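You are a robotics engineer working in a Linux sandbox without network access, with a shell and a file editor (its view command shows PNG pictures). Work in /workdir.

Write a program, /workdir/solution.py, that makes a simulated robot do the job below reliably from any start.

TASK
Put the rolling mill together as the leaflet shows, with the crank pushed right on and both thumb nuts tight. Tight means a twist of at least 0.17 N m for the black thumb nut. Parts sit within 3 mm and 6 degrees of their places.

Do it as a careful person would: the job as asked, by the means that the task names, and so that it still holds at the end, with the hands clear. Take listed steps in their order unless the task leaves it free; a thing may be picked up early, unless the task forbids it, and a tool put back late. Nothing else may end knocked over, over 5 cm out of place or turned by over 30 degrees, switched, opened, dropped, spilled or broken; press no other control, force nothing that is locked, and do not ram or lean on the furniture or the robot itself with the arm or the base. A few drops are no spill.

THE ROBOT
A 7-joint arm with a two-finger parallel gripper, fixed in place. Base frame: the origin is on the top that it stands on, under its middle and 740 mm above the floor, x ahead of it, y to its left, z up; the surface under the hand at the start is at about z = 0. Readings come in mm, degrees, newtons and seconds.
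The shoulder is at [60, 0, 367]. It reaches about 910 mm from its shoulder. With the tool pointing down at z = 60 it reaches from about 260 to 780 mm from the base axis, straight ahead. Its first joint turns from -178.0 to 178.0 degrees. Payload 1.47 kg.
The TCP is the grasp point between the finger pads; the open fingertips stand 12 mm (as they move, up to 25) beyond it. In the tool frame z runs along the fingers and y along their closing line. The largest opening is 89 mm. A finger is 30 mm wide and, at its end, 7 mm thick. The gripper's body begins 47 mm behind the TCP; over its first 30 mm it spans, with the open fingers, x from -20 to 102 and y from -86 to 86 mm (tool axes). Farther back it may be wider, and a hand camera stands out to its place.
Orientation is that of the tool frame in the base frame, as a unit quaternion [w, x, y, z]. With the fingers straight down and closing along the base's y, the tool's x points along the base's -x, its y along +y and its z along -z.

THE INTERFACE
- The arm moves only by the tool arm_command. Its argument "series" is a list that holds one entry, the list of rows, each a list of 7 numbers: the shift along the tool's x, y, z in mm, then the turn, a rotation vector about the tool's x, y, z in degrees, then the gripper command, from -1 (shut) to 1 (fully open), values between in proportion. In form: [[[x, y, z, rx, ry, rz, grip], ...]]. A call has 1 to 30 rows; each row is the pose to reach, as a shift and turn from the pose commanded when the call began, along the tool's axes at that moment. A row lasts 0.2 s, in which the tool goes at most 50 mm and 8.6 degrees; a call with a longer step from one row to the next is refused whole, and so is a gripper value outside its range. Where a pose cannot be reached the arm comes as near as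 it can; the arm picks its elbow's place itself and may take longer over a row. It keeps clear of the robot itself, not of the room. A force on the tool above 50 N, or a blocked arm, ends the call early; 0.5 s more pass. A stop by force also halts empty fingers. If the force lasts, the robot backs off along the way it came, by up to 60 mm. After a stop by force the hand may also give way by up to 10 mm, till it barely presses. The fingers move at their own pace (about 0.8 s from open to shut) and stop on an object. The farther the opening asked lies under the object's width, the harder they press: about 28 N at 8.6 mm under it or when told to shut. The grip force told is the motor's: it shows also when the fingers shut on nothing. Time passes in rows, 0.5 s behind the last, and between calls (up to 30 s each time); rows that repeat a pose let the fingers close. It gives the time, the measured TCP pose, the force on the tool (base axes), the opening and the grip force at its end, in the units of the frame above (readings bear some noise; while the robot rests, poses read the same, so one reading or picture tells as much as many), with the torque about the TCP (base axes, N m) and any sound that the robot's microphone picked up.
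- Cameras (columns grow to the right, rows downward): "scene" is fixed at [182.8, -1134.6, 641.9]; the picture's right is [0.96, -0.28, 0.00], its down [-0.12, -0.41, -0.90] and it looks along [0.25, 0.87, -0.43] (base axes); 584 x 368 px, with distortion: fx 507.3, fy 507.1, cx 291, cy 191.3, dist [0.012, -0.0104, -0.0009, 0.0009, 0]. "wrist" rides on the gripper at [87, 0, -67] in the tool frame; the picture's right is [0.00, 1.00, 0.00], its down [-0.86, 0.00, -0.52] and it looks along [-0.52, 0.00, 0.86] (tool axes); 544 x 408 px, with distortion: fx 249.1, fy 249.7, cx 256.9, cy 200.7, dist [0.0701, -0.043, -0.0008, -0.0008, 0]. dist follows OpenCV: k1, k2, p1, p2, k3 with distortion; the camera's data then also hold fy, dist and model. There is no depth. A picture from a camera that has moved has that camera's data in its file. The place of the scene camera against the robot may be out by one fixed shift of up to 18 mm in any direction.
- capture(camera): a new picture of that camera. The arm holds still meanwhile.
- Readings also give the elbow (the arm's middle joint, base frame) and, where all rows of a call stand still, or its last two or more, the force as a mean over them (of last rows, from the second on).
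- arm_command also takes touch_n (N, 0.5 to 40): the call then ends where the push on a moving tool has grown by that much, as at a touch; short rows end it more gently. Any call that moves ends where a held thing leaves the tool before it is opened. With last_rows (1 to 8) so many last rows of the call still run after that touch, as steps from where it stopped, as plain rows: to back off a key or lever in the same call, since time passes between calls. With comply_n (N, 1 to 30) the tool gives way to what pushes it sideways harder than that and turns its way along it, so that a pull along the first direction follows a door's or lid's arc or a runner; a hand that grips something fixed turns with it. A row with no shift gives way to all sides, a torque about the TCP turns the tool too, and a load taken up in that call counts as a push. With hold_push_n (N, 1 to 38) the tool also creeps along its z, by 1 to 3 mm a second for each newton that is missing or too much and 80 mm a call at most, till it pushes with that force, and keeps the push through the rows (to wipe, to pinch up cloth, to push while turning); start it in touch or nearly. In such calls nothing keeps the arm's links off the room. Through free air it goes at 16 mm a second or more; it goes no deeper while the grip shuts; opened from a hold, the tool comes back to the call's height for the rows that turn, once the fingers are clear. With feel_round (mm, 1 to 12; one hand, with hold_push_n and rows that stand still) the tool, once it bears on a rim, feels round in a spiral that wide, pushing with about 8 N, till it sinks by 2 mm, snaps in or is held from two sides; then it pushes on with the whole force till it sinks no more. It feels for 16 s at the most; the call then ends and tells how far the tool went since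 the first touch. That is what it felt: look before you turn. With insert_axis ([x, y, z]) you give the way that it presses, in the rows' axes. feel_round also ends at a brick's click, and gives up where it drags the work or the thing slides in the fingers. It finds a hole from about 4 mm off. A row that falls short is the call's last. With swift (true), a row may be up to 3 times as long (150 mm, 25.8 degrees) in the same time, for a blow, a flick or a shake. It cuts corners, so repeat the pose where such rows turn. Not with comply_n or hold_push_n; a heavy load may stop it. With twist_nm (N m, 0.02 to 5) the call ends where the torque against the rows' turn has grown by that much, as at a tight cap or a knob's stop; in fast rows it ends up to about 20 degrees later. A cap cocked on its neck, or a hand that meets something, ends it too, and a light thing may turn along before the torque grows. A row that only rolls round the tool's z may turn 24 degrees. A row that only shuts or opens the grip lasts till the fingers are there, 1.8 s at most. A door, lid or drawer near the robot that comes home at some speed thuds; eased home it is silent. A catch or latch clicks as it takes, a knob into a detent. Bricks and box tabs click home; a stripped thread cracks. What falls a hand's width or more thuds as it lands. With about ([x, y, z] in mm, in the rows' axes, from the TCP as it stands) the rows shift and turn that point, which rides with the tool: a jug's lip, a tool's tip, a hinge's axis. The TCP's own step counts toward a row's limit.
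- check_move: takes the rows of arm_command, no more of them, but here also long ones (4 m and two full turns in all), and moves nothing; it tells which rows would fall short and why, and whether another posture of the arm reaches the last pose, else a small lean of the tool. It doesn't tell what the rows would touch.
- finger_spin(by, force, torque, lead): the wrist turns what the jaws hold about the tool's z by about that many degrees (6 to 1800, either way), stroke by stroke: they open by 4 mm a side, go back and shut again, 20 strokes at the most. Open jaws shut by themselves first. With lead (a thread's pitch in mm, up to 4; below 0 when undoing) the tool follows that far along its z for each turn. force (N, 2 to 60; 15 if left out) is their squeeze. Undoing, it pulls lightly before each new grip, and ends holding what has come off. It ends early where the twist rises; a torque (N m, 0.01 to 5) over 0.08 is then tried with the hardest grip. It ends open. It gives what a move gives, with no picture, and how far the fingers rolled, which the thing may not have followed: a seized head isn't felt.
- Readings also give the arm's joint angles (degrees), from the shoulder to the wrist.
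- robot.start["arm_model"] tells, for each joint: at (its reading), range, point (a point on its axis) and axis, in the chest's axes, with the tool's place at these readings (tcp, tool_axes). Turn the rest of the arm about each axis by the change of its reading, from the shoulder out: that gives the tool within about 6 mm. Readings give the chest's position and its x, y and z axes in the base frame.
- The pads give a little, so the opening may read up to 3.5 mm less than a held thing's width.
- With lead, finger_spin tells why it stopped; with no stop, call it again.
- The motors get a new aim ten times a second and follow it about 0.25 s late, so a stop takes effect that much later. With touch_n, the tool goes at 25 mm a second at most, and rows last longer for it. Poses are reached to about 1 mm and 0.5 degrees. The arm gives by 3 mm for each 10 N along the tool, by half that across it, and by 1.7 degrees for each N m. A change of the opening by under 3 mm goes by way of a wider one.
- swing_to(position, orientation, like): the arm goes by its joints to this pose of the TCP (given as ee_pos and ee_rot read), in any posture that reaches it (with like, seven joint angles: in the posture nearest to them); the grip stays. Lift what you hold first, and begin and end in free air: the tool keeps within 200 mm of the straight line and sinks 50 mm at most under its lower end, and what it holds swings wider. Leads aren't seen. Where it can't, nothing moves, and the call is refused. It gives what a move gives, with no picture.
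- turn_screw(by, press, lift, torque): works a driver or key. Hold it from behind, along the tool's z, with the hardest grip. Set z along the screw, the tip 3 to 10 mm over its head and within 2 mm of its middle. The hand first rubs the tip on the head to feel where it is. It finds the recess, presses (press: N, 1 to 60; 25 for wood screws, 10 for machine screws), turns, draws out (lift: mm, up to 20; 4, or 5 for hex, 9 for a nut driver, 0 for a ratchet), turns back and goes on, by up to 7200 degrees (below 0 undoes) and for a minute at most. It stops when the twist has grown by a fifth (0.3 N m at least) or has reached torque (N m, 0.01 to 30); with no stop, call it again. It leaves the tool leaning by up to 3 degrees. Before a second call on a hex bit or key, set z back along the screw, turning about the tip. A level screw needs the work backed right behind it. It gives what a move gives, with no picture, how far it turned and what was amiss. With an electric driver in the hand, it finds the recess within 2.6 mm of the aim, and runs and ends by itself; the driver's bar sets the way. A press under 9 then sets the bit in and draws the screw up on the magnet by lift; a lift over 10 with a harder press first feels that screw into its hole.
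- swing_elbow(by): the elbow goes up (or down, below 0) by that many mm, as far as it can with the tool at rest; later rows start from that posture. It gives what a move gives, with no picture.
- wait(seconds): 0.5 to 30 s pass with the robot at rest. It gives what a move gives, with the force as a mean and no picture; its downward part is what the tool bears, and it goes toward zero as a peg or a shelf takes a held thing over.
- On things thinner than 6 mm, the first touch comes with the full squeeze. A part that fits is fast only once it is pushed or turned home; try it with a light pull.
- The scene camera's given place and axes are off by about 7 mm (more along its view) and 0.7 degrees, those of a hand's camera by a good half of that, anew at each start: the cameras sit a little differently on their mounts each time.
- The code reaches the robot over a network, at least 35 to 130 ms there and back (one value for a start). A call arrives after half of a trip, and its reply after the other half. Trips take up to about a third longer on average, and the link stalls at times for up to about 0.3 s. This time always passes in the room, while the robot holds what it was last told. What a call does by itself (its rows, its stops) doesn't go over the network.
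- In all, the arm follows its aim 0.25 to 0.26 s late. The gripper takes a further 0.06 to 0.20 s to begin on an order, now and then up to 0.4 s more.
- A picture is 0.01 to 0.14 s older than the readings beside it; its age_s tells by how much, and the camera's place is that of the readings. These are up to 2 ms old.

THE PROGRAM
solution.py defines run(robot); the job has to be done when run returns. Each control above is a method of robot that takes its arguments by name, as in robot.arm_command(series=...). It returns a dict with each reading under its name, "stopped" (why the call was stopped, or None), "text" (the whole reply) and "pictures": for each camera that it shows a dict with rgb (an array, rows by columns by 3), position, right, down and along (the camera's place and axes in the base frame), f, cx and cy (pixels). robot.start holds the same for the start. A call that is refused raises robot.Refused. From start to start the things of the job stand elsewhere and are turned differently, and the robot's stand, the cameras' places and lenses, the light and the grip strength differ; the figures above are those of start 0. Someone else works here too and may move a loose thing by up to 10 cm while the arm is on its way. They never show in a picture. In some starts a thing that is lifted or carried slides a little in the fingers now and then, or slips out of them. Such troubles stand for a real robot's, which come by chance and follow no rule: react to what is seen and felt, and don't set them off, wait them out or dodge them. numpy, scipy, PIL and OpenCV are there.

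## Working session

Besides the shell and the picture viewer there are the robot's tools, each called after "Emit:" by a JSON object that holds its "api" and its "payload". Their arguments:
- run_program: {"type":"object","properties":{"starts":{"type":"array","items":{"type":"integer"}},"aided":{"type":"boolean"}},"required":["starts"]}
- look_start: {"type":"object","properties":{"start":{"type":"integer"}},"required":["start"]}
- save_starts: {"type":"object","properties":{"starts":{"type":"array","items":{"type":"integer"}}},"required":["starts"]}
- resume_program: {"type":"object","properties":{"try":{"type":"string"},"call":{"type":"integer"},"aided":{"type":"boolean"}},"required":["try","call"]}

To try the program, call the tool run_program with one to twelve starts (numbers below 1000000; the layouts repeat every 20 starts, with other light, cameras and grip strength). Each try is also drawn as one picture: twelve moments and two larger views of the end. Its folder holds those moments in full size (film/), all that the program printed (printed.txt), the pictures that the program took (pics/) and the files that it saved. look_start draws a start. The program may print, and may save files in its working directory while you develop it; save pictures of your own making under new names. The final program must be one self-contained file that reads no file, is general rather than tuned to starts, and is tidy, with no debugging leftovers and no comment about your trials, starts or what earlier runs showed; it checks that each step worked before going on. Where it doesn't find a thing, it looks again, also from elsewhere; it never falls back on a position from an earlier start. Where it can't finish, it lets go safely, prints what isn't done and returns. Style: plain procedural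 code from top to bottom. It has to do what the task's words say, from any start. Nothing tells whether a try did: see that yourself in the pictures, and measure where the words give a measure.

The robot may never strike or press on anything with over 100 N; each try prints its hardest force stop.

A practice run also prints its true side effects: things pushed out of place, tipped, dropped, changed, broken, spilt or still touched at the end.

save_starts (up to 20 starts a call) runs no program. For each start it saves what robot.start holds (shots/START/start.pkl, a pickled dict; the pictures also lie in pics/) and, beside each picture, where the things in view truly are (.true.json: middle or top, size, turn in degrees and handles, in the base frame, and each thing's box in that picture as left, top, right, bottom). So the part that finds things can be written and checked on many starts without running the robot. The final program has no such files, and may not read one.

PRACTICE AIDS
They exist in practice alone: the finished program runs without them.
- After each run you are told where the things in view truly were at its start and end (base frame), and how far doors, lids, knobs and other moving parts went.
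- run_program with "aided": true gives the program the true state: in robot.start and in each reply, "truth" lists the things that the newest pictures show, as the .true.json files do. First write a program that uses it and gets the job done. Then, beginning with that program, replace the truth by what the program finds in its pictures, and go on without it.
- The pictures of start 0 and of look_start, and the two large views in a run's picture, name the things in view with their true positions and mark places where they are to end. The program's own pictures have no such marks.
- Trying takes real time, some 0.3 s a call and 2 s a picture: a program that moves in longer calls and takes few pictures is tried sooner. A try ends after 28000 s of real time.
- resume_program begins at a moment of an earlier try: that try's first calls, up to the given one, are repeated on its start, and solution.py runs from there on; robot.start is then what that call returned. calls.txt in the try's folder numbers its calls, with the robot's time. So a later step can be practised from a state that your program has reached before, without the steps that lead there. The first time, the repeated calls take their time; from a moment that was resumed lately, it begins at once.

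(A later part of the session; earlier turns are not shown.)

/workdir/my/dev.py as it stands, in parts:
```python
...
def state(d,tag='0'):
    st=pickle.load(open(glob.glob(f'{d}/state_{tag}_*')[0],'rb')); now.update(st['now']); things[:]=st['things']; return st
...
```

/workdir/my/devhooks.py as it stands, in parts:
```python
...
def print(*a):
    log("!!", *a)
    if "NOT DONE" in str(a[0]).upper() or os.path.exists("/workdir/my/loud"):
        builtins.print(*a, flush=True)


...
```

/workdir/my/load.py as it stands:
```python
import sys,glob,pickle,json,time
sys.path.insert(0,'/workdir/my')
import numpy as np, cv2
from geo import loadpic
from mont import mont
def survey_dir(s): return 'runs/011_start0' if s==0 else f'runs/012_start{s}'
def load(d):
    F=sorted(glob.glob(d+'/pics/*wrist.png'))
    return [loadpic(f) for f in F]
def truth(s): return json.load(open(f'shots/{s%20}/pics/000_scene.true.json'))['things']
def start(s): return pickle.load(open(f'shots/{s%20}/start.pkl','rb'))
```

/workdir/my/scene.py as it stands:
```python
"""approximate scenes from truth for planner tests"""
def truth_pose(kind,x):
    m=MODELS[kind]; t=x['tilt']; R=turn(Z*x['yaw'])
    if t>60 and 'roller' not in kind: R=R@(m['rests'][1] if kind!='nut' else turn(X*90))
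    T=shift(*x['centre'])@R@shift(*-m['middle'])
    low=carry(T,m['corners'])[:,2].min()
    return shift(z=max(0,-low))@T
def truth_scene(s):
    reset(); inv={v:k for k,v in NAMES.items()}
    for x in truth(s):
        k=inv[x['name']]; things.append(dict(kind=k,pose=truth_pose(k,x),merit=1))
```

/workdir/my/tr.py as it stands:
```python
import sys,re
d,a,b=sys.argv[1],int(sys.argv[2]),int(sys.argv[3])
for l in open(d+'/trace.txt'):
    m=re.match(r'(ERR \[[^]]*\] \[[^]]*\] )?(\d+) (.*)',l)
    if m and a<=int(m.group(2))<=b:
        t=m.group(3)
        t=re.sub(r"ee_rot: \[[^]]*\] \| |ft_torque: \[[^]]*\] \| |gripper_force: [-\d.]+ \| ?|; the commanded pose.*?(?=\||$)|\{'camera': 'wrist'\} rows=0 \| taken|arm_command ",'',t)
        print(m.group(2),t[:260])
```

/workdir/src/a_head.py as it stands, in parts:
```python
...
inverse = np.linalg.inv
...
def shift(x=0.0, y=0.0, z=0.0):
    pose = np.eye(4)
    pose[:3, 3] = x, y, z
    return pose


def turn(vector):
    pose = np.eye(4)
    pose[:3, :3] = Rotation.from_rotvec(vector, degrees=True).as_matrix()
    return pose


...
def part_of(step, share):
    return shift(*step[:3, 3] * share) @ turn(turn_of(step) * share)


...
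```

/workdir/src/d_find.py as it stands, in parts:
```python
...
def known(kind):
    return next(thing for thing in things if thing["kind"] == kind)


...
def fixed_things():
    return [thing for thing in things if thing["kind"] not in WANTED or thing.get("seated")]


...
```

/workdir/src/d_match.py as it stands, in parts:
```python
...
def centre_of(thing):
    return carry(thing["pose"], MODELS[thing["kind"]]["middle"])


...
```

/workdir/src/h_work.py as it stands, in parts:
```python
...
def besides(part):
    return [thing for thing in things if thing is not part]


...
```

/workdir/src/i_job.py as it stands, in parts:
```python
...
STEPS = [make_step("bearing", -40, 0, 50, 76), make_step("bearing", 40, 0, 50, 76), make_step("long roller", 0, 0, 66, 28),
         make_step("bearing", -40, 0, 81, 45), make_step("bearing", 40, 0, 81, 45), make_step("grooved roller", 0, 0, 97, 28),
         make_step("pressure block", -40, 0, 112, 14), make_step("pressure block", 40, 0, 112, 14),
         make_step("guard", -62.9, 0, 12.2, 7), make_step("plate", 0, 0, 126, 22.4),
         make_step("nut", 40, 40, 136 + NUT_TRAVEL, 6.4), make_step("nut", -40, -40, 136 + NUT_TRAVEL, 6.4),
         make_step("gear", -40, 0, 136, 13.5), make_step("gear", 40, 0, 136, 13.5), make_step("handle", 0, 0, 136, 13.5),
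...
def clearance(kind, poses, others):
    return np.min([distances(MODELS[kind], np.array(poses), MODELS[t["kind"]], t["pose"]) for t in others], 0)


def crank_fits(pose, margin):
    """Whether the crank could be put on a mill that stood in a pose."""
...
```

Emit:
{"api": "run_program", "payload": {"starts": [94,63,56,59,61,64,80,68]}}

```text
start 94: the program ran to its end; ended at 1192 s after 561 calls; force stops 0; side effects: none; picture: runs/030_start94/film.png
truly, at the start (base frame, mm): rolling mill frame middle [254.0, 395.0, 74.0], turned -154.0 degrees; bronze bearing block middle [433.0, -59.0, 12.0], turned 114.0 degrees; bronze bearing block middle [321.0, 249.0, 21.0], turned -155.0 degrees; bronze bearing block middle [432.0, 395.0, 16.0], turned 106.0 degrees; bronze bearing block middle [501.0, 107.0, 16.0], turned 104.0 degrees; long shaft roller middle [218.0, 121.0, 28.0], turned 88.0 degrees; steel pressure block middle [384.0, 300.0, 6.0], turned 104.0 degrees; grooved roller middle [283.0, 104.0, 28.0], turned 88.0 degrees; steel pressure block middle [453.0, 470.0, 6.0], turned 14.0 degrees; yellow gear guard middle [375.0, 127.0, 62.0], turned -174.0 degrees; mill top plate middle [247.0, 587.0, 28.0], turned 117.0 degrees; brass adjusting gear middle [365.0, 570.0, 21.0], turned 90.0 degrees; brass adjusting gear middle [365.0, 655.0, 21.0], turned 90.0 degrees; red adjusting handle middle [140.0, 646.0, 26.0], turned 86.0 degrees; rolling mill crank middle [216.0, 735.0, 37.0], turned 120.0 degrees; black thumb nut middle [488.0, 541.0, 8.0], turned 101.0 degrees
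truly, at the end (base frame, mm): rolling mill frame middle [303.0, 398.0, 74.0], turned -131.0 degrees; bronze bearing block middle [267.0, 357.0, 97.0], turned -131.0 degrees; bronze bearing block middle [267.0, 357.0, 66.0], turned 49.0 degrees; bronze bearing block middle [320.0, 417.0, 66.0], turned -132.0 degrees; bronze bearing block middle [320.0, 416.0, 97.0], turned 48.0 degrees; long shaft roller middle [288.0, 382.0, 66.0], turned -132.0 degrees; steel pressure block middle [267.0, 357.0, 118.0], turned -131.0 degrees; grooved roller middle [297.0, 391.0, 97.0], turned -132.0 degrees; steel pressure block middle [320.0, 416.0, 118.0], turned 48.0 degrees; yellow gear guard middle [335.0, 433.0, 66.0], turned -130.0 degrees; mill top plate middle [293.0, 387.0, 138.0], turned 48.0 degrees; brass adjusting gear middle [320.0, 417.0, 141.0], turned 35.0 degrees; brass adjusting gear middle [266.0, 358.0, 141.0], turned 124.0 degrees; red adjusting handle middle [294.0, 388.0, 162.0], turned 48.0 degrees; rolling mill crank middle [242.0, 330.0, 47.0], turned -132.0 degrees; black thumb nut middle [297.0, 330.0, 143.0], turned 128.0 degrees

start 63: the simulator could not run this start; take another

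start 56: the program ran to its end; ended at 993 s after 425 calls; force stops 0; side effects: none; picture: runs/030_start56/film.png
truly, at the start (base frame, mm): rolling mill frame middle [488.0, -32.0, 74.0], turned 147.0 degrees; bronze bearing block middle [605.0, -85.0, 16.0], turned 57.0 degrees; bronze bearing block middle [274.0, -435.0, 16.0], turned -138.0 degrees; bronze bearing block middle [282.0, -397.0, 12.0], turned 30.0 degrees; bronze bearing block middle [668.0, -64.0, 16.0], turned 32.0 degrees; long shaft roller middle [249.0, -119.0, 28.0], turned 45.0 degrees; steel pressure block middle [304.0, -20.0, 14.0], turned 77.0 degrees; grooved roller middle [285.0, -175.0, 28.0], turned 45.0 degrees; steel pressure block middle [453.0, -274.0, 11.0], turned -8.0 degrees; yellow gear guard middle [155.0, -224.0, 14.0], turned 59.0 degrees; mill top plate middle [562.0, 153.0, 28.0], turned -76.0 degrees; brass adjusting gear middle [661.0, 74.0, 21.0], turned 45.0 degrees; brass adjusting gear middle [721.0, 134.0, 21.0], turned 45.0 degrees; red adjusting handle middle [790.0, 16.0, 26.0], turned 176.0 degrees; rolling mill crank middle [715.0, 291.0, 37.0], turned 115.0 degrees; black thumb nut middle [720.0, -48.0, 8.0], turned 106.0 degrees
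truly, at the end (base frame, mm): rolling mill frame middle [488.0, -32.0, 74.0], turned 147.0 degrees; bronze bearing block middle [508.0, -45.0, 66.0], turned 147.0 degrees; bronze bearing block middle [442.0, -3.0, 66.0], turned -33.0 degrees; bronze bearing block middle [509.0, -46.0, 97.0], turned -33.0 degrees; bronze bearing block middle [442.0, -3.0, 97.0], turned -33.0 degrees; long shaft roller middle [468.0, -20.0, 66.0], turned 147.0 degrees; steel pressure block middle [509.0, -45.0, 118.0], turned 147.0 degrees; grooved roller middle [480.0, -28.0, 97.0], turned 147.0 degrees; steel pressure block middle [442.0, -3.0, 118.0], turned 147.0 degrees; yellow gear guard middle [528.0, -59.0, 66.0], turned 147.0 degrees; mill top plate middle [475.0, -23.0, 138.0], turned 147.0 degrees; brass adjusting gear middle [509.0, -46.0, 141.0], turned -32.0 degrees; brass adjusting gear middle [442.0, -2.0, 141.0], turned -47.0 degrees; red adjusting handle middle [475.0, -24.0, 162.0], turned 147.0 degrees; rolling mill crank middle [411.0, 17.0, 47.0], turned 147.0 degrees; black thumb nut middle [530.0, -12.0, 143.0], turned 94.0 degrees

start 59: the program ran to its end; ended at 1065 s after 461 calls; force stops 0; side effects: none; picture: runs/030_start59/film.png
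truly, at the start (base frame, mm): rolling mill frame middle [509.0, 25.0, 74.0], turned 59.0 degrees; bronze bearing block middle [215.0, -229.0, 24.0], turned -23.0 degrees; bronze bearing block middle [361.0, 17.0, 12.0], turned 53.0 degrees; bronze bearing block middle [623.0, -57.0, 16.0], turned -160.0 degrees; bronze bearing block middle [564.0, -120.0, 16.0], turned -45.0 degrees; long shaft roller middle [232.0, -70.0, 28.0], turned 42.0 degrees; steel pressure block middle [406.0, -187.0, 14.0], turned -169.0 degrees; grooved roller middle [265.0, -128.0, 28.0], turned 42.0 degrees; steel pressure block middle [436.0, 138.0, 6.0], turned -151.0 degrees; yellow gear guard middle [525.0, -186.0, 54.0], turned 167.0 degrees; mill top plate middle [572.0, 251.0, 28.0], turned 46.0 degrees; brass adjusting gear middle [673.0, 156.0, 21.0], turned 45.0 degrees; brass adjusting gear middle [733.0, 217.0, 21.0], turned 45.0 degrees; red adjusting handle middle [855.0, 279.0, 34.0], turned -46.0 degrees; rolling mill crank middle [608.0, 410.0, 23.0], turned -93.0 degrees; black thumb nut middle [651.0, 51.0, 8.0], turned -173.0 degrees
truly, at the end (base frame, mm): rolling mill frame middle [509.0, 25.0, 74.0], turned 59.0 degrees; long shaft roller middle [521.0, 44.0, 66.0], turned 60.0 degrees; steel pressure block middle [496.0, 2.0, 118.0], turned 59.0 degrees; yellow gear guard middle [484.0, -16.0, 66.0], turned 58.0 degrees; mill top plate middle [518.0, 38.0, 138.0], turned 58.0 degrees; brass adjusting gear middle [539.0, 72.0, 141.0], turned 44.0 degrees; brass adjusting gear middle [498.0, 4.0, 141.0], turned 29.0 degrees; red adjusting handle middle [518.0, 38.0, 162.0], turned 59.0 degrees; rolling mill crank middle [556.0, 103.0, 47.0], turned 58.0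 degrees; black thumb nut middle [530.0, -18.0, 143.0], turned 134.0 degrees; black thumb nut middle [504.0, 92.0, 143.0], turned -33.0 degrees; rolling mill leaflet middle [303.0, 244.0, 133.0], turned 44.0 degrees

start 61: the program ran to its end; ended at 896 s after 372 calls; force stops 0; side effects: none; picture: runs/030_start61/film.png
truly, at the start (base frame, mm): rolling mill frame middle [414.0, 136.0, 74.0], turned -42.0 degrees; bronze bearing block middle [498.0, 1.0, 16.0], turned 22.0 degrees; bronze bearing block middle [335.0, -276.0, 19.0], turned 134.0 degrees; bronze bearing block middle [533.0, 164.0, 16.0], turned -22.0 degrees; bronze bearing block middle [472.0, 267.0, 16.0], turned 40.0 degrees; long shaft roller middle [254.0, 5.0, 28.0], turned 45.0 degrees; steel pressure block middle [652.0, 46.0, 6.0], turned 56.0 degrees; grooved roller middle [290.0, -51.0, 28.0], turned 45.0 degrees; steel pressure block middle [610.0, 138.0, 6.0], turned -179.0 degrees; yellow gear guard middle [369.0, -156.0, 62.0], turned -42.0 degrees; mill top plate middle [583.0, 289.0, 28.0], turned 119.0 degrees; brass adjusting gear middle [666.0, 226.0, 21.0], turned 44.0 degrees; brass adjusting gear middle [727.0, 286.0, 21.0], turned 44.0 degrees; red adjusting handle middle [782.0, 144.0, 26.0], turned -161.0 degrees; rolling mill crank middle [704.0, 475.0, 37.0], turned 168.0 degrees; black thumb nut middle [740.0, 203.0, 16.0], turned 73.0 degrees
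truly, at the end (base frame, mm): rolling mill frame middle [414.0, 136.0, 74.0], turned -42.0 degrees; bronze bearing block middle [455.0, 99.0, 66.0], turned 138.0 degrees; bronze bearing block middle [455.0, 99.0, 97.0], turned 138.0 degrees; bronze bearing block middle [396.0, 153.0, 97.0], turned -43.0 degrees; bronze bearing block middle [395.0, 153.0, 66.0], turned 138.0 degrees; long shaft roller middle [432.0, 120.0, 66.0], turned -42.0 degrees; steel pressure block middle [455.0, 100.0, 118.0], turned 138.0 degrees; grooved roller middle [422.0, 130.0, 97.0], turned -42.0 degrees; steel pressure block middle [396.0, 153.0, 118.0], turned 138.0 degrees; yellow gear guard middle [379.0, 168.0, 66.0], turned -42.0 degrees; mill top plate middle [426.0, 126.0, 138.0], turned -42.0 degrees; brass adjusting gear middle [397.0, 153.0, 141.0], turned 109.0 degrees; brass adjusting gear middle [456.0, 99.0, 141.0], turned -72.0 degrees; red adjusting handle middle [427.0, 126.0, 162.0], turned 138.0 degrees; rolling mill crank middle [482.0, 75.0, 47.0], turned -43.0 degrees; black thumb nut middle [369.0, 123.0, 143.0], turned -9.0 degrees

start 64: the program ran to its end; ended at 1003 s after 447 calls; force stops 0; side effects: none; picture: runs/030_start64/film.png
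truly, at the start (base frame, mm): rolling mill frame middle [586.0, 13.0, 74.0], turned -27.0 degrees; bronze bearing block middle [381.0, 70.0, 16.0], turned 77.0 degrees; bronze bearing block middle [234.0, -250.0, 24.0], turned -174.0 degrees; bronze bearing block middle [284.0, -181.0, 24.0], turned -9.0 degrees; bronze bearing block middle [431.0, 115.0, 16.0], turned 99.0 degrees; long shaft roller middle [242.0, -61.0, 28.0], turned 43.0 degrees; steel pressure block middle [551.0, -121.0, 6.0], turned 146.0 degrees; grooved roller middle [276.0, -118.0, 28.0], turned 43.0 degrees; steel pressure block middle [412.0, -202.0, 14.0], turned 93.0 degrees; yellow gear guard middle [361.0, -352.0, 54.0], turned 155.0 degrees; mill top plate middle [599.0, 239.0, 28.0], turned 45.0 degrees; brass adjusting gear middle [661.0, 145.0, 21.0], turned 45.0 degrees; brass adjusting gear middle [721.0, 205.0, 21.0], turned 45.0 degrees; red adjusting handle middle [483.0, 165.0, 12.0], turned 154.0 degrees; rolling mill crank middle [646.0, 357.0, 37.0], turned 108.0 degrees; black thumb nut middle [766.0, 74.0, 8.0], turned 119.0 degrees
truly, at the end (base frame, mm): rolling mill frame middle [586.0, 13.0, 74.0], turned -27.0 degrees; bronze bearing block middle [564.0, 25.0, 97.0], turned -27.0 degrees; bronze bearing block middle [636.0, -11.0, 97.0], turned -27.0 degrees; bronze bearing block middle [564.0, 25.0, 66.0], turned 153.0 degrees; bronze bearing block middle [635.0, -11.0, 66.0], turned 153.0 degrees; long shaft roller middle [606.0, 4.0, 66.0], turned -27.0 degrees; steel pressure block middle [564.0, 26.0, 118.0], turned -27.0 degrees; grooved roller middle [596.0, 9.0, 97.0], turned -27.0 degrees; steel pressure block middle [635.0, -11.0, 118.0], turned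 153.0 degrees; yellow gear guard middle [543.0, 35.0, 66.0], turned -27.0 degrees; mill top plate middle [600.0, 7.0, 138.0], turned -27.0 degrees; brass adjusting gear middle [564.0, 25.0, 141.0], turned -41.0 degrees; brass adjusting gear middle [636.0, -11.0, 141.0], turned 48.0 degrees; red adjusting handle middle [601.0, 7.0, 162.0], turned -27.0 degrees; rolling mill crank middle [667.0, -28.0, 47.0], turned -27.0 degrees; black thumb nut middle [546.0, -11.0, 143.0], turned 131.0 degrees

start 80: the program ran to its end; ended at 1242 s after 578 calls; force stops 0; side effects: none; picture: runs/030_start80/film.png
truly, at the start (base frame, mm): rolling mill frame middle [527.0, 38.0, 74.0], turned 48.0 degrees; bronze bearing block middle [308.0, -263.0, 24.0], turned -111.0 degrees; bronze bearing block middle [267.0, -351.0, 16.0], turned -9.0 degrees; bronze bearing block middle [424.0, 161.0, 16.0], turned -18.0 degrees; bronze bearing block middle [425.0, -71.0, 24.0], turned -41.0 degrees; long shaft roller middle [243.0, -50.0, 28.0], turned 46.0 degrees; steel pressure block middle [381.0, -180.0, 14.0], turned -39.0 degrees; grooved roller middle [280.0, -105.0, 28.0], turned 46.0 degrees; steel pressure block middle [336.0, 26.0, 14.0], turned 155.0 degrees; yellow gear guard middle [412.0, 77.0, 9.0], turned -15.0 degrees; mill top plate middle [525.0, 234.0, 26.0], turned 135.0 degrees; brass adjusting gear middle [646.0, 136.0, 21.0], turned 45.0 degrees; brass adjusting gear middle [706.0, 196.0, 21.0], turned 45.0 degrees; red adjusting handle middle [763.0, 405.0, 12.0], turned 142.0 degrees; rolling mill crank middle [768.0, 258.0, 37.0], turned 21.0 degrees; black thumb nut middle [638.0, -5.0, 8.0], turned -97.0 degrees
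truly, at the end (base frame, mm): rolling mill frame middle [526.0, 38.0, 74.0], turned 48.0 degrees; long shaft roller middle [541.0, 55.0, 66.0], turned 48.0 degrees; steel pressure block middle [510.0, 20.0, 118.0], turned -132.0 degrees; yellow gear guard middle [495.0, 3.0, 66.0], turned 48.0 degrees; mill top plate middle [537.0, 50.0, 138.0], turned -132.0 degrees; brass adjusting gear middle [564.0, 80.0, 141.0], turned 34.0 degrees; brass adjusting gear middle [510.0, 20.0, 141.0], turned 19.0 degrees; red adjusting handle middle [537.0, 50.0, 162.0], turned -132.0 degrees; rolling mill crank middle [587.0, 107.0, 47.0], turned 49.0 degrees; black thumb nut middle [540.0, -7.0, 143.0], turned -45.0 degrees; black thumb nut middle [533.0, 106.0, 143.0], turned 93.0 degrees; rolling mill leaflet middle [307.0, 255.0, 133.0], turned 43.0 degrees; roller board middle [308.0, -124.0, 15.0], turned 46.0 degrees; gear board middle [678.0, 224.0, 40.0], turned 45.0 degrees

start 68: the program ran to its end; ended at 935 s after 401 calls; force stops 0; side effects: none; picture: runs/030_start68/film.png
truly, at the start (base frame, mm): rolling mill frame middle [408.0, 129.0, 74.0], turned -154.0 degrees; bronze bearing block middle [318.0, -208.0, 24.0], turned 144.0 degrees; bronze bearing block middle [355.0, -174.0, 24.0], turned -47.0 degrees; bronze bearing block middle [415.0, -220.0, 16.0], turned -124.0 degrees; bronze bearing block middle [249.0, -180.0, 24.0], turned 46.0 degrees; long shaft roller middle [219.0, -30.0, 28.0], turned 45.0 degrees; steel pressure block middle [466.0, -144.0, 11.0], turned -104.0 degrees; grooved roller middle [255.0, -86.0, 28.0], turned 45.0 degrees; steel pressure block middle [250.0, -253.0, 14.0], turned -127.0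 degrees; yellow gear guard middle [591.0, 87.0, 54.0], turned -139.0 degrees; mill top plate middle [523.0, -33.0, 12.0], turned -91.0 degrees; brass adjusting gear middle [622.0, 182.0, 21.0], turned 45.0 degrees; brass adjusting gear middle [681.0, 243.0, 21.0], turned 45.0 degrees; red adjusting handle middle [801.0, 260.0, 34.0], turned -117.0 degrees; rolling mill crank middle [746.0, 353.0, 37.0], turned -17.0 degrees; black thumb nut middle [736.0, 94.0, 8.0], turned 169.0 degrees
truly, at the end (base frame, mm): rolling mill frame middle [408.0, 129.0, 74.0], turned -154.0 degrees; bronze bearing block middle [358.0, 106.0, 97.0], turned -154.0 degrees; bronze bearing block middle [359.0, 105.0, 66.0], turned -154.0 degrees; long shaft roller middle [387.0, 119.0, 66.0], turned -154.0 degrees; grooved roller middle [401.0, 126.0, 97.0], turned -155.0 degrees; steel pressure block middle [430.0, 139.0, 118.0], turned -155.0 degrees; yellow gear guard middle [451.0, 150.0, 66.0], turned -154.0 degrees; mill top plate middle [394.0, 122.0, 138.0], turned 27.0 degrees; brass adjusting gear middle [359.0, 105.0, 141.0], turned -4.0 degrees; brass adjusting gear middle [431.0, 140.0, 141.0], turned 41.0 degrees; red adjusting handle middle [395.0, 123.0, 162.0], turned 26.0 degrees; black thumb nut middle [376.0, 69.0, 143.0], turned 148.0 degrees; black thumb nut middle [413.0, 176.0, 143.0], turned 31.0 degrees; rolling mill leaflet middle [279.0, 293.0, 133.0], turned 48.0 degrees; roller board middle [283.0, -106.0, 15.0], turned 45.0 degrees
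```

```bash
cd /workdir; head -30 runs/030_start94/log.txt | cut -c1-200; for d in runs/030_start*; do echo "== $d"; grep -E "^!!|DRIFT|SHORT|REFUSED|feel:|TURNED|leads" $d/log.txt | cut -c1-150; done
```

```text
  SWUNG [ 61.  11.   3. 121.  -1.  49.   0.] [ 70.   3.   0. 131.  -0.  46. -84.] [ 57.   3.  13. 132.  -1.  46. -83.] None
frame [240.2 389.3] -154.0 merit 0.64 easel 0.48 mount [0.2 3.4 1.1] [-0.03  0.03 -0.12] white [1.   1.   0.99]
found ease 0.48 roll 0.59 gear 0.54 pres 0.73 plat 0.73 nut 0.72 nut 0.70 pres 0.67 guar 0.63 bear 0.60 bear 0.55 gear 0.54 long 0.54 gear 0.52 bear 0.60? groo 0.48? cran 0.47? bear 0.37?
  confirm flat=True merit 0.60 moved 0.3 [0.3 0.2] tilt 0
  frame grasp 16.0 [0.73 0.51 0.  ] [46. 24.] 40
  frame slid 16.6 [-11.2  -4.5   6.9] None
  SWUNG [ 57.   4.   8. 140.  -1.  36. -75.] [ 71.   1.   0. 122.  -0.  58. -79.] [ 59.   0.  12. 122.  -0.  58. -79.] None
  mill again [0.62 0.66 0.45] [array([1.1, 0.4]), array([1.6, 0.7]), array([  1.7, 179.5])]
  confirm flat=True merit 0.59 moved 0.6 [0.6 0.1] tilt 0
  frame grasp 15.8 [0.15 0.28 0.47] [25.  0.] 58
  frame slid 15.8 [-14.6  -6.3   4.9] None
  mill again [0.62 0.66 0.43] [array([0.4, 0.1]), array([1.3, 0.6]), array([  1.3, 179.8])]
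 bearing aside=False cost 0.6 lean 1 call 69 t=130
  confirm flat=True merit 0.69 moved 0.9 [0.9 1.3] tilt 0
!! bearing: the fingers met something
 bearing aside=False cost 0.6 lean 2 call 76 t=142
  confirm flat=True merit 0.72 moved 0.7 [0.7 1.7] tilt 0
  grasp off [-0.2  0.  -0.4] gap 24.1 of 24 force [ 0.21  0.03 -0.22]
  closed 0.48 [-0.2  0.4  0. ] 0.1
  grip 0.58 drop 0  
  frame merit 0.69 moved [0.3 0.1] -0.2
   firm [0.2 0. ] -0.1
  insert off [-0.4 -0.4  0.1] True force [1.6 0.5 0.7] gap 24.1
  after merit 0.52 True
  sits [-0.3 -0.1 -0.2] 1.0
  sits [ 0. -0.  0.] 0.0
  look 3 bearing [321. 249.  20.] [('', 0.7, [321.0, 249.0, 21.0], 17), ('', 0.21, [253.0, 252.0, 36.0], 151)]
 bearing aside=False cost 1.6 lean 10 call 102 t=177
  confirm flat=False merit 0.71 moved 0.4 [0.7 1.1] tilt 16
  grasp off [-0.3 -0.2  0. ] gap 23.9 of 24 force [ 0.24  0.12 -0.19]
== runs/030_start56
!! bearing: the grasp missed
  DRIFT [ -7.   6.  -0. 121.  -0.  54.  26.] [-23.   6.  16. 120.  -2.  54.  27.]
== runs/030_start59
!! bearing: the grasp missed
  feel: stopped in row 2: it sank and bears again, or is held from two sides; the commanded pose is now the measured one [-0.1  1.9 -0.4] [-0.3  1.2  
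== runs/030_start61
  feel: stopped in row 2: it sank and bears again, or is held from two sides; the commanded pose is now the measured one [-0.3 -0.6 -1.1] [-1.2 -0.3  
== runs/030_start64
  feel: stopped in row 2: it sank and bears again, or is held from two sides; the commanded pose is now the measured one [-0.1 -2.  -0.1] [ 0.3 -1.8  
!! bearing: the grasp missed
  leads bearing [(0.58, [234.0, -249.0, 23.0], 3), (0.42, [352.0, -347.0, 13.0], 89), (0.38, [696.0, 170.0, 50.0], 0)]
  TURNED 0.59 7
!! pressure block: it has turned in the fingers
== runs/030_start68
  feel: stopped in row 2: it sank and bears again, or is held from two sides; the commanded pose is now the measured one [0.6 2.1 0.2] [0.1 0.7 7.6] 0
  feel: None [ 0.6  0.1 -1.4] [ 1.3 -0.4  8. ] 0
== runs/030_start80
!! bearing: it slipped in the fingers or out of them
  feel: stopped in row 2: it sank and bears again, or is held from two sides; the commanded pose is now the measured one [-1.6 -0.2 -0.5] [-1.9  0.6  
  leads handle [(0.21, [783.0, 398.0, 12.0], 0)]
!! handle: the fingers met something
  DRIFT [-38.   6.   2. 171.  14. -15. -12.] [ 18.  20. -73. 164. -66. -22.  54.]
!! handle: it slipped in the fingers or out of them
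!! handle: it doesn't sit in the fingers as it did
== runs/030_start94
!! bearing: the fingers met something
  feel: stopped in row 2: it sank and bears again, or is held from two sides; the commanded pose is now the measured one [ 0.1  1.3 -0.4] [-0.5 -0.5  
  TURNED 0.68 7
!! pressure block: it has turned in the fingers
  DRIFT [ 59.   2.  -0. 140.  -0.  38. -79.] [ 44.   2.  15. 140.  -1.  38. -79.]
  leads handle [(0.26, [143.0, 619.0, 50.0], 0)]
!! crank: it doesn't sit in the fingers as it did
  TURNED 0.57 3
!! crank: it has turned in the fingers
!! crank: it doesn't sit in the fingers as it did
```

```bash
cd /workdir && python3 my/tr.py runs/030_start94 69 78 | cut -c1-200; tail -50 runs/030_start94/log.txt | cut -c1-170; echo; grep -n -A45 "leads handle" runs/030_start80/log.txt | cut -c1-170
```

```text
69 capture 
70 {} rows=1 | clock: 133.4 | ee_pos: [300.5, 307.8, 295.3] | ft_force: [0.6, 0.2, -0.8] | mean force: [0.17, -0.11, 0.01] | finger_gap: 42.1 | joint angles: [52.7, -13.0, -0.6, 136.2, -0.2, 56.8, 143
71 swing_to {'position': [499.2425016699254, 106.45518201269911, 189.71681787716292], 'orientation': [np.float64(-5.8690061126805e-07), np.float64(0.9924715810014983), np.float64(0.12247514114555995),
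72 {} rows=2 | clock: 138.0 | ee_pos: [499.6, 107.3, 112.0] | ft_force: [-0.3, -0.3, -0.1] | finger_gap: 42.1 | joint angles: [15.1, 19.3, -1.2, 133.4, 0.3, 26.4, -0.3] | elbow: [201.7, 35.2, 623.5] |
73 capture 
74 {} rows=3 | clock: 139.3 | ee_pos: [500.4, 105.6, 60.2] | ft_force: [0.3, 0.0, -0.6] | finger_gap: 42.1 | joint angles: [14.1, 28.1, -0.6, 131.6, 0.9, 20.0, -1.6] | elbow: [239.0, 46.3, 602.7] | jo
75 {'touch_n': 6} rows=15 | clock: 141.1 | ee_pos: [501.5, 106.3, 54.6] | ft_force: [-0.4, -0.2, 1.1] | finger_gap: 42.1 | joint angles: [14.1, 29.2, -0.5, 131.0, 0.7, 19.8, -1.9] | elbow: [244.8, 44.
76 {} rows=3 | clock: 142.2 | ee_pos: [499.5, 106.7, 112.8] | ft_force: [0.5, -0.1, 0.0] | finger_gap: 42.1 | joint angles: [14.6, 19.1, -0.9, 133.6, 0.5, 26.1, -0.7] | elbow: [198.6, 37.7, 625.3] | j
77 {} rows=2 | clock: 143.6 | ee_pos: [499.5, 107.5, 189.2] | ft_force: [-0.3, 0.2, -0.1] | finger_gap: 42.1 | joint angles: [14.7, 8.8, -0.9, 131.2, 0.0, 40.0, -0.2] | elbow: [154.7, 23.8, 649.9] | j
78 swing_to {'position': [429.4369445057817, 395.69595394357043, 189.77357641966717], 'orientation': [np.float64(-3.4767339441758356e-06), np.float64(0.9892120275972168), np.float64(0.1464908265163289
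  closed 0.38 [-0.2  0.3 -0. ] 0.0
  grip 0.46 drop 0  
  plate merit 0.65 moved [0.1 0.5] 0.2
   firm [-0.   0.3] -0.0
  insert off [-0.3  0.3 -0. ] True force [0.6 1.  2.5] gap 14.8
  after merit 0.56 True
  sits [-0.5  0.1  0.2] 0.8
  sits [ 0. -0. -0.] 0.0
  look 3 crank [216. 735.  36.] [('', 0.55, [216.0, 735.0, 37.0], 0), ('', 0.42, [228.0, 712.0, 39.0], 8)]
 crank aside=True cost 2.3 lean 18 call 468 t=1034
  confirm flat=True merit 0.45 moved 1.0 [1.  0.3] tilt 0
  grasp off [ 0.1 -0.2  0.2] gap 21.1 of 22 force [ 0.24 -0.27 -0.01]
  closed 0.44 [ 0.1 -0.1 -0. ] 0.0
  grip 0.40 drop 0  
  put down short 0.6 True force [0.2 0.2 1.2] tilt 0
  look 3 crank [417. 182.  38.] [('', 0.61, [416.0, 181.0, 36.0], 1)]
 crank aside=False cost 3.7 lean 26 call 490 t=1078
  confirm flat=True merit 0.73 moved 0.7 [0.7 0.7] tilt 0
  grasp off [-0.3  0.2 -0.3] gap 21.5 of 22 force [-0.19 -0.01  0.18]
  closed 0.48 [0.3 0.2 0. ] 0.0
  grip 0.35 drop 0  
!! crank: it doesn't sit in the fingers as it did
  grip 0.43 drop 2 [0.34 0.39 0.43 0.39 0.31 0.27 0.26 0.26 0.25 0.24 0.22 0.19 0.19 0.21
 0.22 0.21 0.17 0.15 0.15 0.17 0.16 0.15 0.15 0.14 0.15] SLID
  TURNED 0.57 3
!! crank: it has turned in the fingers
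  grip 0.56 drop 0  
  put down short -2.5 True force [-0.3  0.1  0.1] tilt 0
  look 3 crank [416. 181.  34.] [('', 0.59, [417.0, 181.0, 37.0], 1)]
 crank aside=False cost 3.7 lean 27 call 517 t=1118
  confirm flat=True merit 0.74 moved 0.3 [0.3 0.7] tilt 0
  grasp off [-0.5 -0.1  0.1] gap 21.9 of 22 force [0.   0.05 0.35]
  closed 0.49 [0.  0.2 0. ] 0.0
  grip 0.36 drop 0  
!! crank: it doesn't sit in the fingers as it did
  grip 0.48 drop 1 [0.43 0.48 0.45 0.37 0.36 0.31 0.28 0.24 0.22 0.19 0.23 0.23 0.16 0.14
 0.14 0.12 0.14 0.17 0.21 0.23 0.22 0.21 0.19 0.17 0.14] SLID
  put down short -0.8 True force [-0.1 -0.9 -0.8] tilt 0
  look 3 crank [417. 181.  36.] [('', 0.62, [417.0, 182.0, 36.0], 1)]
 crank aside=False cost 3.7 lean 26 call 542 t=1157
  confirm flat=True merit 0.75 moved 0.8 [0.8 0.6] tilt 0
  grasp off [-0.1 -0.1  0.4] gap 21.7 of 22 force [-0.05 -0.03 -0.02]
  closed 0.48 [ 0.3  0.2 -0. ] 0.0
  grip 0.41 drop 1 [0.36 0.41 0.39 0.32 0.24 0.2  0.23 0.22 0.21 0.2  0.19] SLID
  frame merit 0.53 moved [0.3 1.5] 1.0
   firm [0.  0.2] -0.0
  insert off [ 0.1  0.  -0.6] True force [ 0.3 -0.8 -2.1] gap 21.7
  after merit 0.58 True
  sits [-0.5 -1.  -0.2] 1.6
  sits [ 0. -0.  0.] 0.0

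202:  leads handle [(0.21, [783.0, 398.0, 12.0], 0)]
203-  look 3 handle [783. 398.  12.] [('', 0.66, [763.0, 404.0, 11.0], 102)]
204- handle aside=True cost 44.1 lean 18 call 412 t=961
205-  confirm flat=True merit 0.63 moved 1.2 [1.2 3.2] tilt 103
206-!! handle: the fingers met something
207-  look 3 handle [763. 404.  12.] [('', 0.66, [763.0, 405.0, 12.0], 102), ('', 0.36, [764.0, 399.0, 27.0], 100)]
208- handle aside=True cost 46.0 lean 19 call 425 t=990
209-  confirm flat=False merit 0.73 moved 0.6 [0.7 0.3] tilt 102
210-  grasp off [ 1.  -0.1 -0.1] gap 30.4 of 33 force [ 0.13  0.16 -0.04]
211-  closed 0.39 [ 0.3  0.  -0. ] 0.1
212-  DRIFT [-38.   6.   2. 171.  14. -15. -12.] [ 18.  20. -73. 164. -66. -22.  54.]
213-  grip 0.66 drop 1 [0.6  0.66 0.62 0.51 0.48 0.44 0.4  0.32 0.33 0.37 0.35] SLID
214-  put down short -5.0 True force [-0.7  0.6  0.8] tilt 102
215-  look 3 handle [ 327. -241.   19.] [('', 0.71, [328.0, -241.0, 20.0], 103)]
216- handle aside=True cost 16.5 lean 33 call 450 t=1032
217-  confirm flat=False merit 0.68 moved 0.3 [0.3 0.8] tilt 102
218-  grasp off [-0.2 -0.1  0.2] gap 57.9 of 56 force [ 0.05 -0.21  0.25]
219-  closed 0.58 [ 0.2  0.3 -0. ] 0.1
220-  SWUNG [-38.  31.  -2. 116.  -2.  65.  -0.] [-50.  26.   1. 132.  41.  62. -84.] [-43.  20.   0. 136.  24.  49. -48.] the held thing left the tool; the commanded pos
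221-!! handle: it slipped in the fingers or out of them
222-  look 6 handle [ 344. -188.   25.] [('', 0.66, [329.0, -240.0, 20.0], 102)]
223-  look 3 handle [ 329. -240.   20.] [('', 0.67, [329.0, -240.0, 20.0], 102)]
224- handle aside=True cost 15.7 lean 42 call 475 t=1075
225-  confirm flat=True merit 0.70 moved 0.7 [0.7 1.4] tilt 103
226-  grasp off [-0.3 -0.4 -0.4] gap 30.2 of 33 force [-0.02  0.21  0.06]
227-  closed 0.44 [ 0.1  0.3 -0. ] 0.1
228-  grip 0.62 drop 0  
229-  put down short -2.1 True force [0.2 0.6 0.1] tilt 0
230-  look 3 handle [ 398. -172.   43.] [('', 0.72, [397.0, -171.0, 34.0], 0)]
231- handle aside=False cost 0.0 lean 0 call 495 t=1107
232-  confirm flat=True merit 0.75 moved 0.3 [0.3 0.3] tilt 0
233-  grasp off [ 0.  -0.2 -0.2] gap 14.6 of 15 force [0.21 0.28 0.05]
234-  closed 0.59 [0.1 0.1 0. ] 0.0
235-  grip 0.38 drop 0  
236-!! handle: it doesn't sit in the fingers as it did
237-  grip 0.37 drop 0  
238-  put down short 1.9 True force [-0.1 -0.1  0.4] tilt 0
239-  look 3 handle [ 399. -172.   36.] [('', 0.69, [400.0, -171.0, 34.0], 0)]
240- handle aside=False cost 0.0 lean 0 call 520 t=1144
241-  confirm flat=True merit 0.68 moved 0.2 [0.2 0.5] tilt 0
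242-  grasp off [0.1 0.1 0.2] gap 15.0 of 15 force [ 0.1  -0.24 -0.1 ]
243-  closed 0.63 [-0.3  0.2 -0. ] 0.1
244-  grip 0.54 drop 0  
245-  plate merit 0.69 moved [-0.1 -0.1] 0.2
246-   firm [-0.  -0.1] 0.1
247-  insert off [ 0.4 -0.3  0.2] True force [-0.   0.4  2.8] gap 15.0
```

```bash
cd /workdir && for d in runs/02[5689]_start* runs/03*_start*; do awk -v d=${d#runs/} '/aside=/{k=$1} /closed/{c=$2} /^  grip/{ if ($2<0.405) {g=$2" drop "$4; getline a; if (a ~ /SLID/) getline a; getline b; print d,k,"closed",c,"grip",g,"|",substr(a,1,45),"|",substr(b,1,40)} }' $d/log.txt; done | cut -c1-170
```

```text
025_start25 long closed 0.40 grip 0.38 drop 0 |   TURNED 0.54 4 | !! long roller: it has turned in the fin
025_start25 crank closed 0.20 grip 0.38 drop 0 |   frame merit 0.74 moved [-0.3 -0.7] 1.9 |    firm [-0.1  0.2] 0.1
025_start39 crank closed 0.23 grip 0.36 drop 0 |   TURNED 0.48 3 | !! crank: it has turned in the fingers
026_start42 crank closed 0.39 grip 0.27 drop 0 |   TURNED 0.41 41 | !! crank: it has turned in the fingers
026_start42 crank closed 0.39 grip 0.24 drop 0 |   put down short 0.1 True force [ 0.4 -0.4  0 |   look 3 crank [ 427. -240.   41.] [('',
028_start49 handle closed 0.44 grip 0.40 drop 0 |   plate merit 0.63 moved [0.1 0.2] 0.1 |    firm [0.  0.1] 0.0
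028_start54 long closed 0.30 grip 0.34 drop 0 |   frame merit 0.72 moved [ 0.2 -0. ] -0.1 |    firm [0.1 0. ] -0.0
028_start54 plate closed 0.66 grip 0.25 drop 2 | !! plate: it doesn't sit in the fingers as it |   SWUNG [ 67.   6.  -3. 135.   1.  39.  
028_start54 plate closed 0.66 grip 0.21 drop 0 |   TURNED 0.44 10 | !! plate: it has turned in the fingers
028_start54 plate closed 0.66 grip 0.40 drop 0 |   put down short 0.8 True force [-0.2  0.4 -5 |   look 3 plate [399. 173.  21.] [('', 0.
028_start60 guard closed 0.44 grip 0.40 drop 0 |   put down short -0.4 True force [0.5 0.6 0.9 |   look 3 guard [ 441. -124.   30.] [('',
028_start60 gear closed 0.73 grip 0.37 drop 0 | !! gear: it doesn't sit in the fingers as it  |   SWUNG [  4.   8.  -1. 133.   0.  40.  
028_start60 gear closed 0.73 grip 0.40 drop 2 |   put down short -0.9 True force [-0.3  0.5   |   look 3 gear [444. 171.   4.] [('', 0.5
028_start60 handle closed 0.54 grip 0.13 drop 6 | !! handle: it slipped in the fingers or out o |   look 6 handle [ 440. -145.   25.] [(''
029_start45 handle closed 0.45 grip 0.38 drop 0 |   plate merit 0.67 moved [0.2 0.2] 0.4 |    firm [0.  0.1] 0.1
029_start45 crank closed 0.18 grip 0.35 drop 0 |   frame merit 0.66 moved [-0.4 -1. ] 1.6 |    firm [-0.1 -0. ] 0.0
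029_start50 long closed 0.47 grip 0.27 drop 0 | !! long roller: it doesn't sit in the fingers |   grip 0.27 drop 0  
029_start58 long closed 0.41 grip 0.40 drop 0 |   frame merit 0.67 moved [ 0.3 -0.1] -0.2 |    firm [ 0.2 -0.1] -0.1
029_start58 grooved closed 0.43 grip 0.40 drop 2 |   frame merit 0.66 moved [0.2 0.1] -0.1 |    firm [0.1 0. ] -0.0
029_start58 crank closed 0.24 grip 0.36 drop 0 |   frame merit 0.60 moved [-0.5  0.4] -1.0 |    firm [-0.  -0.1] -0.0
029_start69 plate closed 0.58 grip 0.10 drop 0 |   TURNED 0.25 57 | !! plate: it has turned in the fingers
029_start74 long closed 0.27 grip 0.36 drop 0 |   frame merit 0.74 moved [0.1 0.2] -0.1 |    firm [0.  0.1] -0.0
029_start74 grooved closed 0.31 grip 0.29 drop 0 |   frame merit 0.72 moved [ 0.1 -0.1] -0.2 |    firm [ 0.1 -0. ] -0.1
030_start59 crank closed 0.35 grip 0.32 drop 0 |   put down short 0.0 True force [0.4 0.  0.3] |   look 3 crank [ 389. -190.   31.] [('',
030_start61 crank closed 0.46 grip 0.39 drop 0 |   frame merit 0.77 moved [-2.7 -0.8] 0.3 |    firm [-0.  -0.4] -0.1
030_start80 handle closed 0.59 grip 0.38 drop 0 | !! handle: it doesn't sit in the fingers as i |   grip 0.37 drop 0  
030_start94 long closed 0.28 grip 0.30 drop 0 |   frame merit 0.66 moved [ 0.2 -0. ] -0.3 |    firm [ 0.1 -0.1] -0.1
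030_start94 crank closed 0.44 grip 0.40 drop 0 |   put down short 0.6 True force [0.2 0.2 1.2] |   look 3 crank [417. 182.  38.] [('', 0.
030_start94 crank closed 0.48 grip 0.35 drop 0 | !! crank: it doesn't sit in the fingers as it |   grip 0.43 drop 2 [0.34 0.39 0.43 0.39 
030_start94 crank closed 0.49 grip 0.36 drop 0 | !! crank: it doesn't sit in the fingers as it |   grip 0.48 drop 1 [0.43 0.48 0.45 0.37 
```

```bash
cd /workdir && grep -E "^(ERR[^a-z]*)?(43[0-9]|44[0-9]) " runs/030_start80/trace.txt | sed -E 's/\| ee_rot[^|]*//; s/\| ft_torque[^|]*//; s/np.float64//g; s/\{.position.*\} rows/ rows/; s/\| (chest|joints allow|gripper_force|mean force|elbow)[^|]*//g' | cut -c1-230; python3 - <<'E'
import pickle,glob
st=pickle.load(open(glob.glob('/workdir/runs/030_start80/state_0_*')[0],'rb')); print(st['now']['arm']['range'])
E
```

```text
ERR [-1.92, -0.14, -0.6] [-0.12, -0.0, 0.12] 430 arm_command {} rows=3 | clock: 1001.6 | ee_pos: [735.6, 374.7, 57.3] | ft_force: [0.0, 0.3, -0.1] | finger_gap: 51.0 | joint angles: [26.8, 74.8, 2.8, 48.8, 3.3, 38.7, -27.6] 
ERR [-0.77, 0.79, 0.12] [-0.13, -0.02, 0.15] 431 arm_command {'touch_n': 6} rows=15 | clock: 1005.2 | ee_pos: [742.7, 380.9, 35.5] | ft_force: [-0.7, -0.2, 0.6] | finger_gap: 51.0 | joint angles: [27.3, 83.9, 2.8, 35.4, 3.0, 42.9,
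ERR [-0.67, 0.79, 0.32] [-0.06, -0.12, 0.05] 432 arm_command {} rows=1 | clock: 1006.5 | ee_pos: [742.8, 380.9, 35.7] | ft_force: [-0.1, 0.1, -0.3] | finger_gap: 30.4 | joint angles: [27.2, 83.8, 2.8, 35.5, 3.0, 42.9, -27.2] 
433 capture {'camera': 'wrist'} rows=0 | taken
ERR [-0.47, -0.03, -1.24] [-0.13, -0.09, 0.17] 434 arm_command {} rows=3 | clock: 1008.1 | ee_pos: [742.8, 379.6, 94.0] | ft_force: [0.1, -0.4, -1.0] | finger_gap: 30.4 | joint angles: [26.9, 73.0, 2.9, 45.8, 2.9, 43.3, -26.9] 
ERR [-2.03, -0.37, -4.79] [-0.38, 0.17, 0.17] 435 arm_command {} rows=1 | clock: 1009.0 | ee_pos: [716.1, 366.1, 125.9] | ft_force: [-2.0, -0.6, -3.0] | finger_gap: 30.4 | joint angles: [26.3, 59.6, 3.2, 65.3, 3.1, 37.6, -27.1] 
436 swing_to  rows=0 | clock: 1010.8 | ee_pos: [636.2, -56.5, 210.2] | ft_force: [0.6, 0.1, -1.2] | finger_gap: 30.4 | joint angles: [-8.8, 20.9, 2.9, 114.3, 2.1, 31.9, -15.6] 
437 swing_to  rows=0 | clock: 1012.8 | ee_pos: [303.0, -219.3, 189.8] | ft_force: [-0.3, 0.2, -1.0] | finger_gap: 30.4 | joint angles: [-45.7, -18.1, 4.5, 163.6, 1.3, 26.3, -4.6] 
ERR [0.51, 0.53, 1.65] [0.32, -0.23, -0.12] 438 arm_command {} rows=2 | clock: 1015.1 | ee_pos: [303.8, -218.8, 108.9] | ft_force: [-0.1, 1.2, -1.0] | finger_gap: 30.4 | joint angles: [18.0, 19.6, -73.3, 164.0, -65.8, -22.5, 54.3]
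439 capture {'camera': 'wrist'} rows=0 | taken
ERR [1.27, -0.03, 1.04] [0.17, 0.02, -0.11] 440 arm_command {} rows=2 | clock: 1016.8 | ee_pos: [304.5, -219.6, 73.9] | ft_force: [0.8, 0.8, -0.4] | finger_gap: 30.4 | joint angles: [11.3, 35.3, -61.8, 163.0, -54.1, -35.8, 51.3] 
441 arm_command {'touch_n': 4} rows=14 | clock: 1020.4 | ee_pos: [303.5, -219.9, 43.5] | ft_force: [-0.7, 0.6, 0.8] | finger_gap: 30.4 | joint angles: [7.8, 45.9, -54.8, 161.0, -47.0, -44.0, 50.7] | stopped in row 13: the force on
ERR [-0.0, 0.0, -0.0] [0.0, 0.0, 0.0] 442 arm_command {} rows=1 | clock: 1021.7 | ee_pos: [303.5, -219.9, 43.5] | ft_force: [0.2, -0.2, -0.1] | finger_gap: 50.7 | joint angles: [7.8, 45.9, -54.8, 161.0, -47.0, -44.0, 50.7] 
ERR [-0.57, 1.08, 0.32] [-0.02, -0.01, -0.02] 443 arm_command {} rows=5 | clock: 1023.5 | ee_pos: [286.1, -200.4, 116.7] | ft_force: [0.0, -0.2, 0.0] | finger_gap: 50.7 | joint angles: [34.7, 17.7, -90.3, 169.7, -64.9, -21.5, 51.9
ERR [-1.12, 1.0, 0.35] [-0.14, 0.26, 0.11] 444 arm_command {} rows=2 | clock: 1025.2 | ee_pos: [309.0, -220.7, 190.5] | ft_force: [0.1, -0.6, -0.6] | finger_gap: 88.6 | joint angles: [32.2, 44.9, -95.6, 141.7, -114.8, -53.2, 110.1
445 swing_to  rows=0 | clock: 1027.2 | ee_pos: [378.1, -335.5, 137.2] | ft_force: [-0.1, -0.3, 0.2] | finger_gap: 88.6 | joint angles: [-4.8, 20.0, -47.5, 144.8, -55.4, -7.7, 53.3] 
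446 swing_to  rows=0 | clock: 1029.1 | ee_pos: [339.0, -250.2, 190.4] | ft_force: [-0.3, 0.1, -1.2] | finger_gap: 88.6 | joint angles: [-39.8, -4.4, -2.0, 147.3, -0.4, 37.0, 0.5] 
ERR [0.07, -0.89, -0.06] [-0.05, -0.02, 0.25] 447 arm_command {} rows=2 | clock: 1030.3 | ee_pos: [339.0, -251.3, 119.4] | ft_force: [0.3, -0.4, 0.0] | finger_gap: 88.6 | joint angles: [-39.4, 7.9, -2.5, 148.8, 0.7, 23.2, -0.7] 
448 capture {'camera': 'wrist'} rows=0 | taken
449 swing_to  rows=0 | clock: 1032.5 | ee_pos: [342.1, -236.1, 118.9] | ft_force: [-0.1, -0.9, -0.4] | finger_gap: 88.6 | joint angles: [-44.0, 6.9, 3.9, 150.4, -1.2, 22.6, -57.2] 
[[-175.0, 175.0], [-116.0, 118.0], [-175.0, 175.0], [-3.0, 181.0], [-175.0, 175.0], [-95.0, 178.0], [-175.0, 175.0]]
```

```bash
cd /workdir && export OMP_NUM_THREADS=1 OPENBLAS_NUM_THREADS=1 && cat > my/y4.py <<'E'
exec(open('my/dev.py').read())
import time
state('runs/029_start74','0')
frame, middle = known("frame"), shift(*centre_of(known("frame")))
tight = min(5, clearance("frame", [frame["pose"]], besides(frame))[0] - 1)
fix=[t for t in fixed_things() if t is not frame]
for far in (25,40):
  for yaw in (0,12,-12,24,-24):
    row=[]
    for heading in range(-60,61,20):
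        move=turn(Z * heading) @ shift(far) @ turn(Z * (yaw - heading))
        way = [middle @ part_of(move, share) @ inverse(middle) @ frame["pose"] for share in (0.1, 0.3, 0.6, 1)]
        ok=np.all(clearance("frame", way, besides(frame)) > (tight, tight, tight, 8))
        c=clearance('crank',[way[-1]@shift(*w)@STEPS[-1]['place'] for w in STEPS[-1]['way']],fix).min()
        h=c>0 and crank_fits(way[-1],0)
        row.append(f"{'+' if ok else '-'}{c:3.0f} {h[0]['cost'] if h else 99:4.1f}")
    print(far,yaw,' | '.join(row))
E
python3 my/y4.py
```

```text
25 0 --33 99.0 | +-30 99.0 | +-26 99.0 | +-24 99.0 | +-24 99.0 | +-26 99.0 | +-29 99.0
25 12 --28 99.0 | --24 99.0 | +-20 99.0 | +-17 99.0 | +-17 99.0 | +-19 99.0 | +-23 99.0
25 -12 +-33 99.0 | +-31 99.0 | +-27 99.0 | +-26 99.0 | +-26 99.0 | +-27 99.0 | +-30 99.0
25 24 --18 99.0 | --11 99.0 | - -6 99.0 | + -4 99.0 | + -3 99.0 | + -6 99.0 | --10 99.0
25 -24 +-33 99.0 | +-30 99.0 | +-26 99.0 | +-25 99.0 | +-25 99.0 | +-26 99.0 | +-30 99.0
40 0 +-31 99.0 | +-24 99.0 | +-18 99.0 | +-13 99.0 | +-13 99.0 | +-17 99.0 | --23 99.0
40 12 --26 99.0 | +-17 99.0 | + -9 99.0 | + -5 99.0 | + -4 99.0 | - -8 99.0 | --15 99.0
40 -12 +-33 99.0 | +-26 99.0 | +-20 99.0 | +-17 99.0 | +-16 99.0 | +-20 99.0 | +-24 99.0
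40 24 --14 99.0 | + -3 99.0 | +  5 99.0 | +  9 99.0 | + 10 99.0 | -  6 99.0 | - -1 99.0
40 -24 +-32 99.0 | --25 99.0 | +-19 99.0 | +-15 99.0 | +-14 99.0 | +-18 99.0 | +-23 99.0
```

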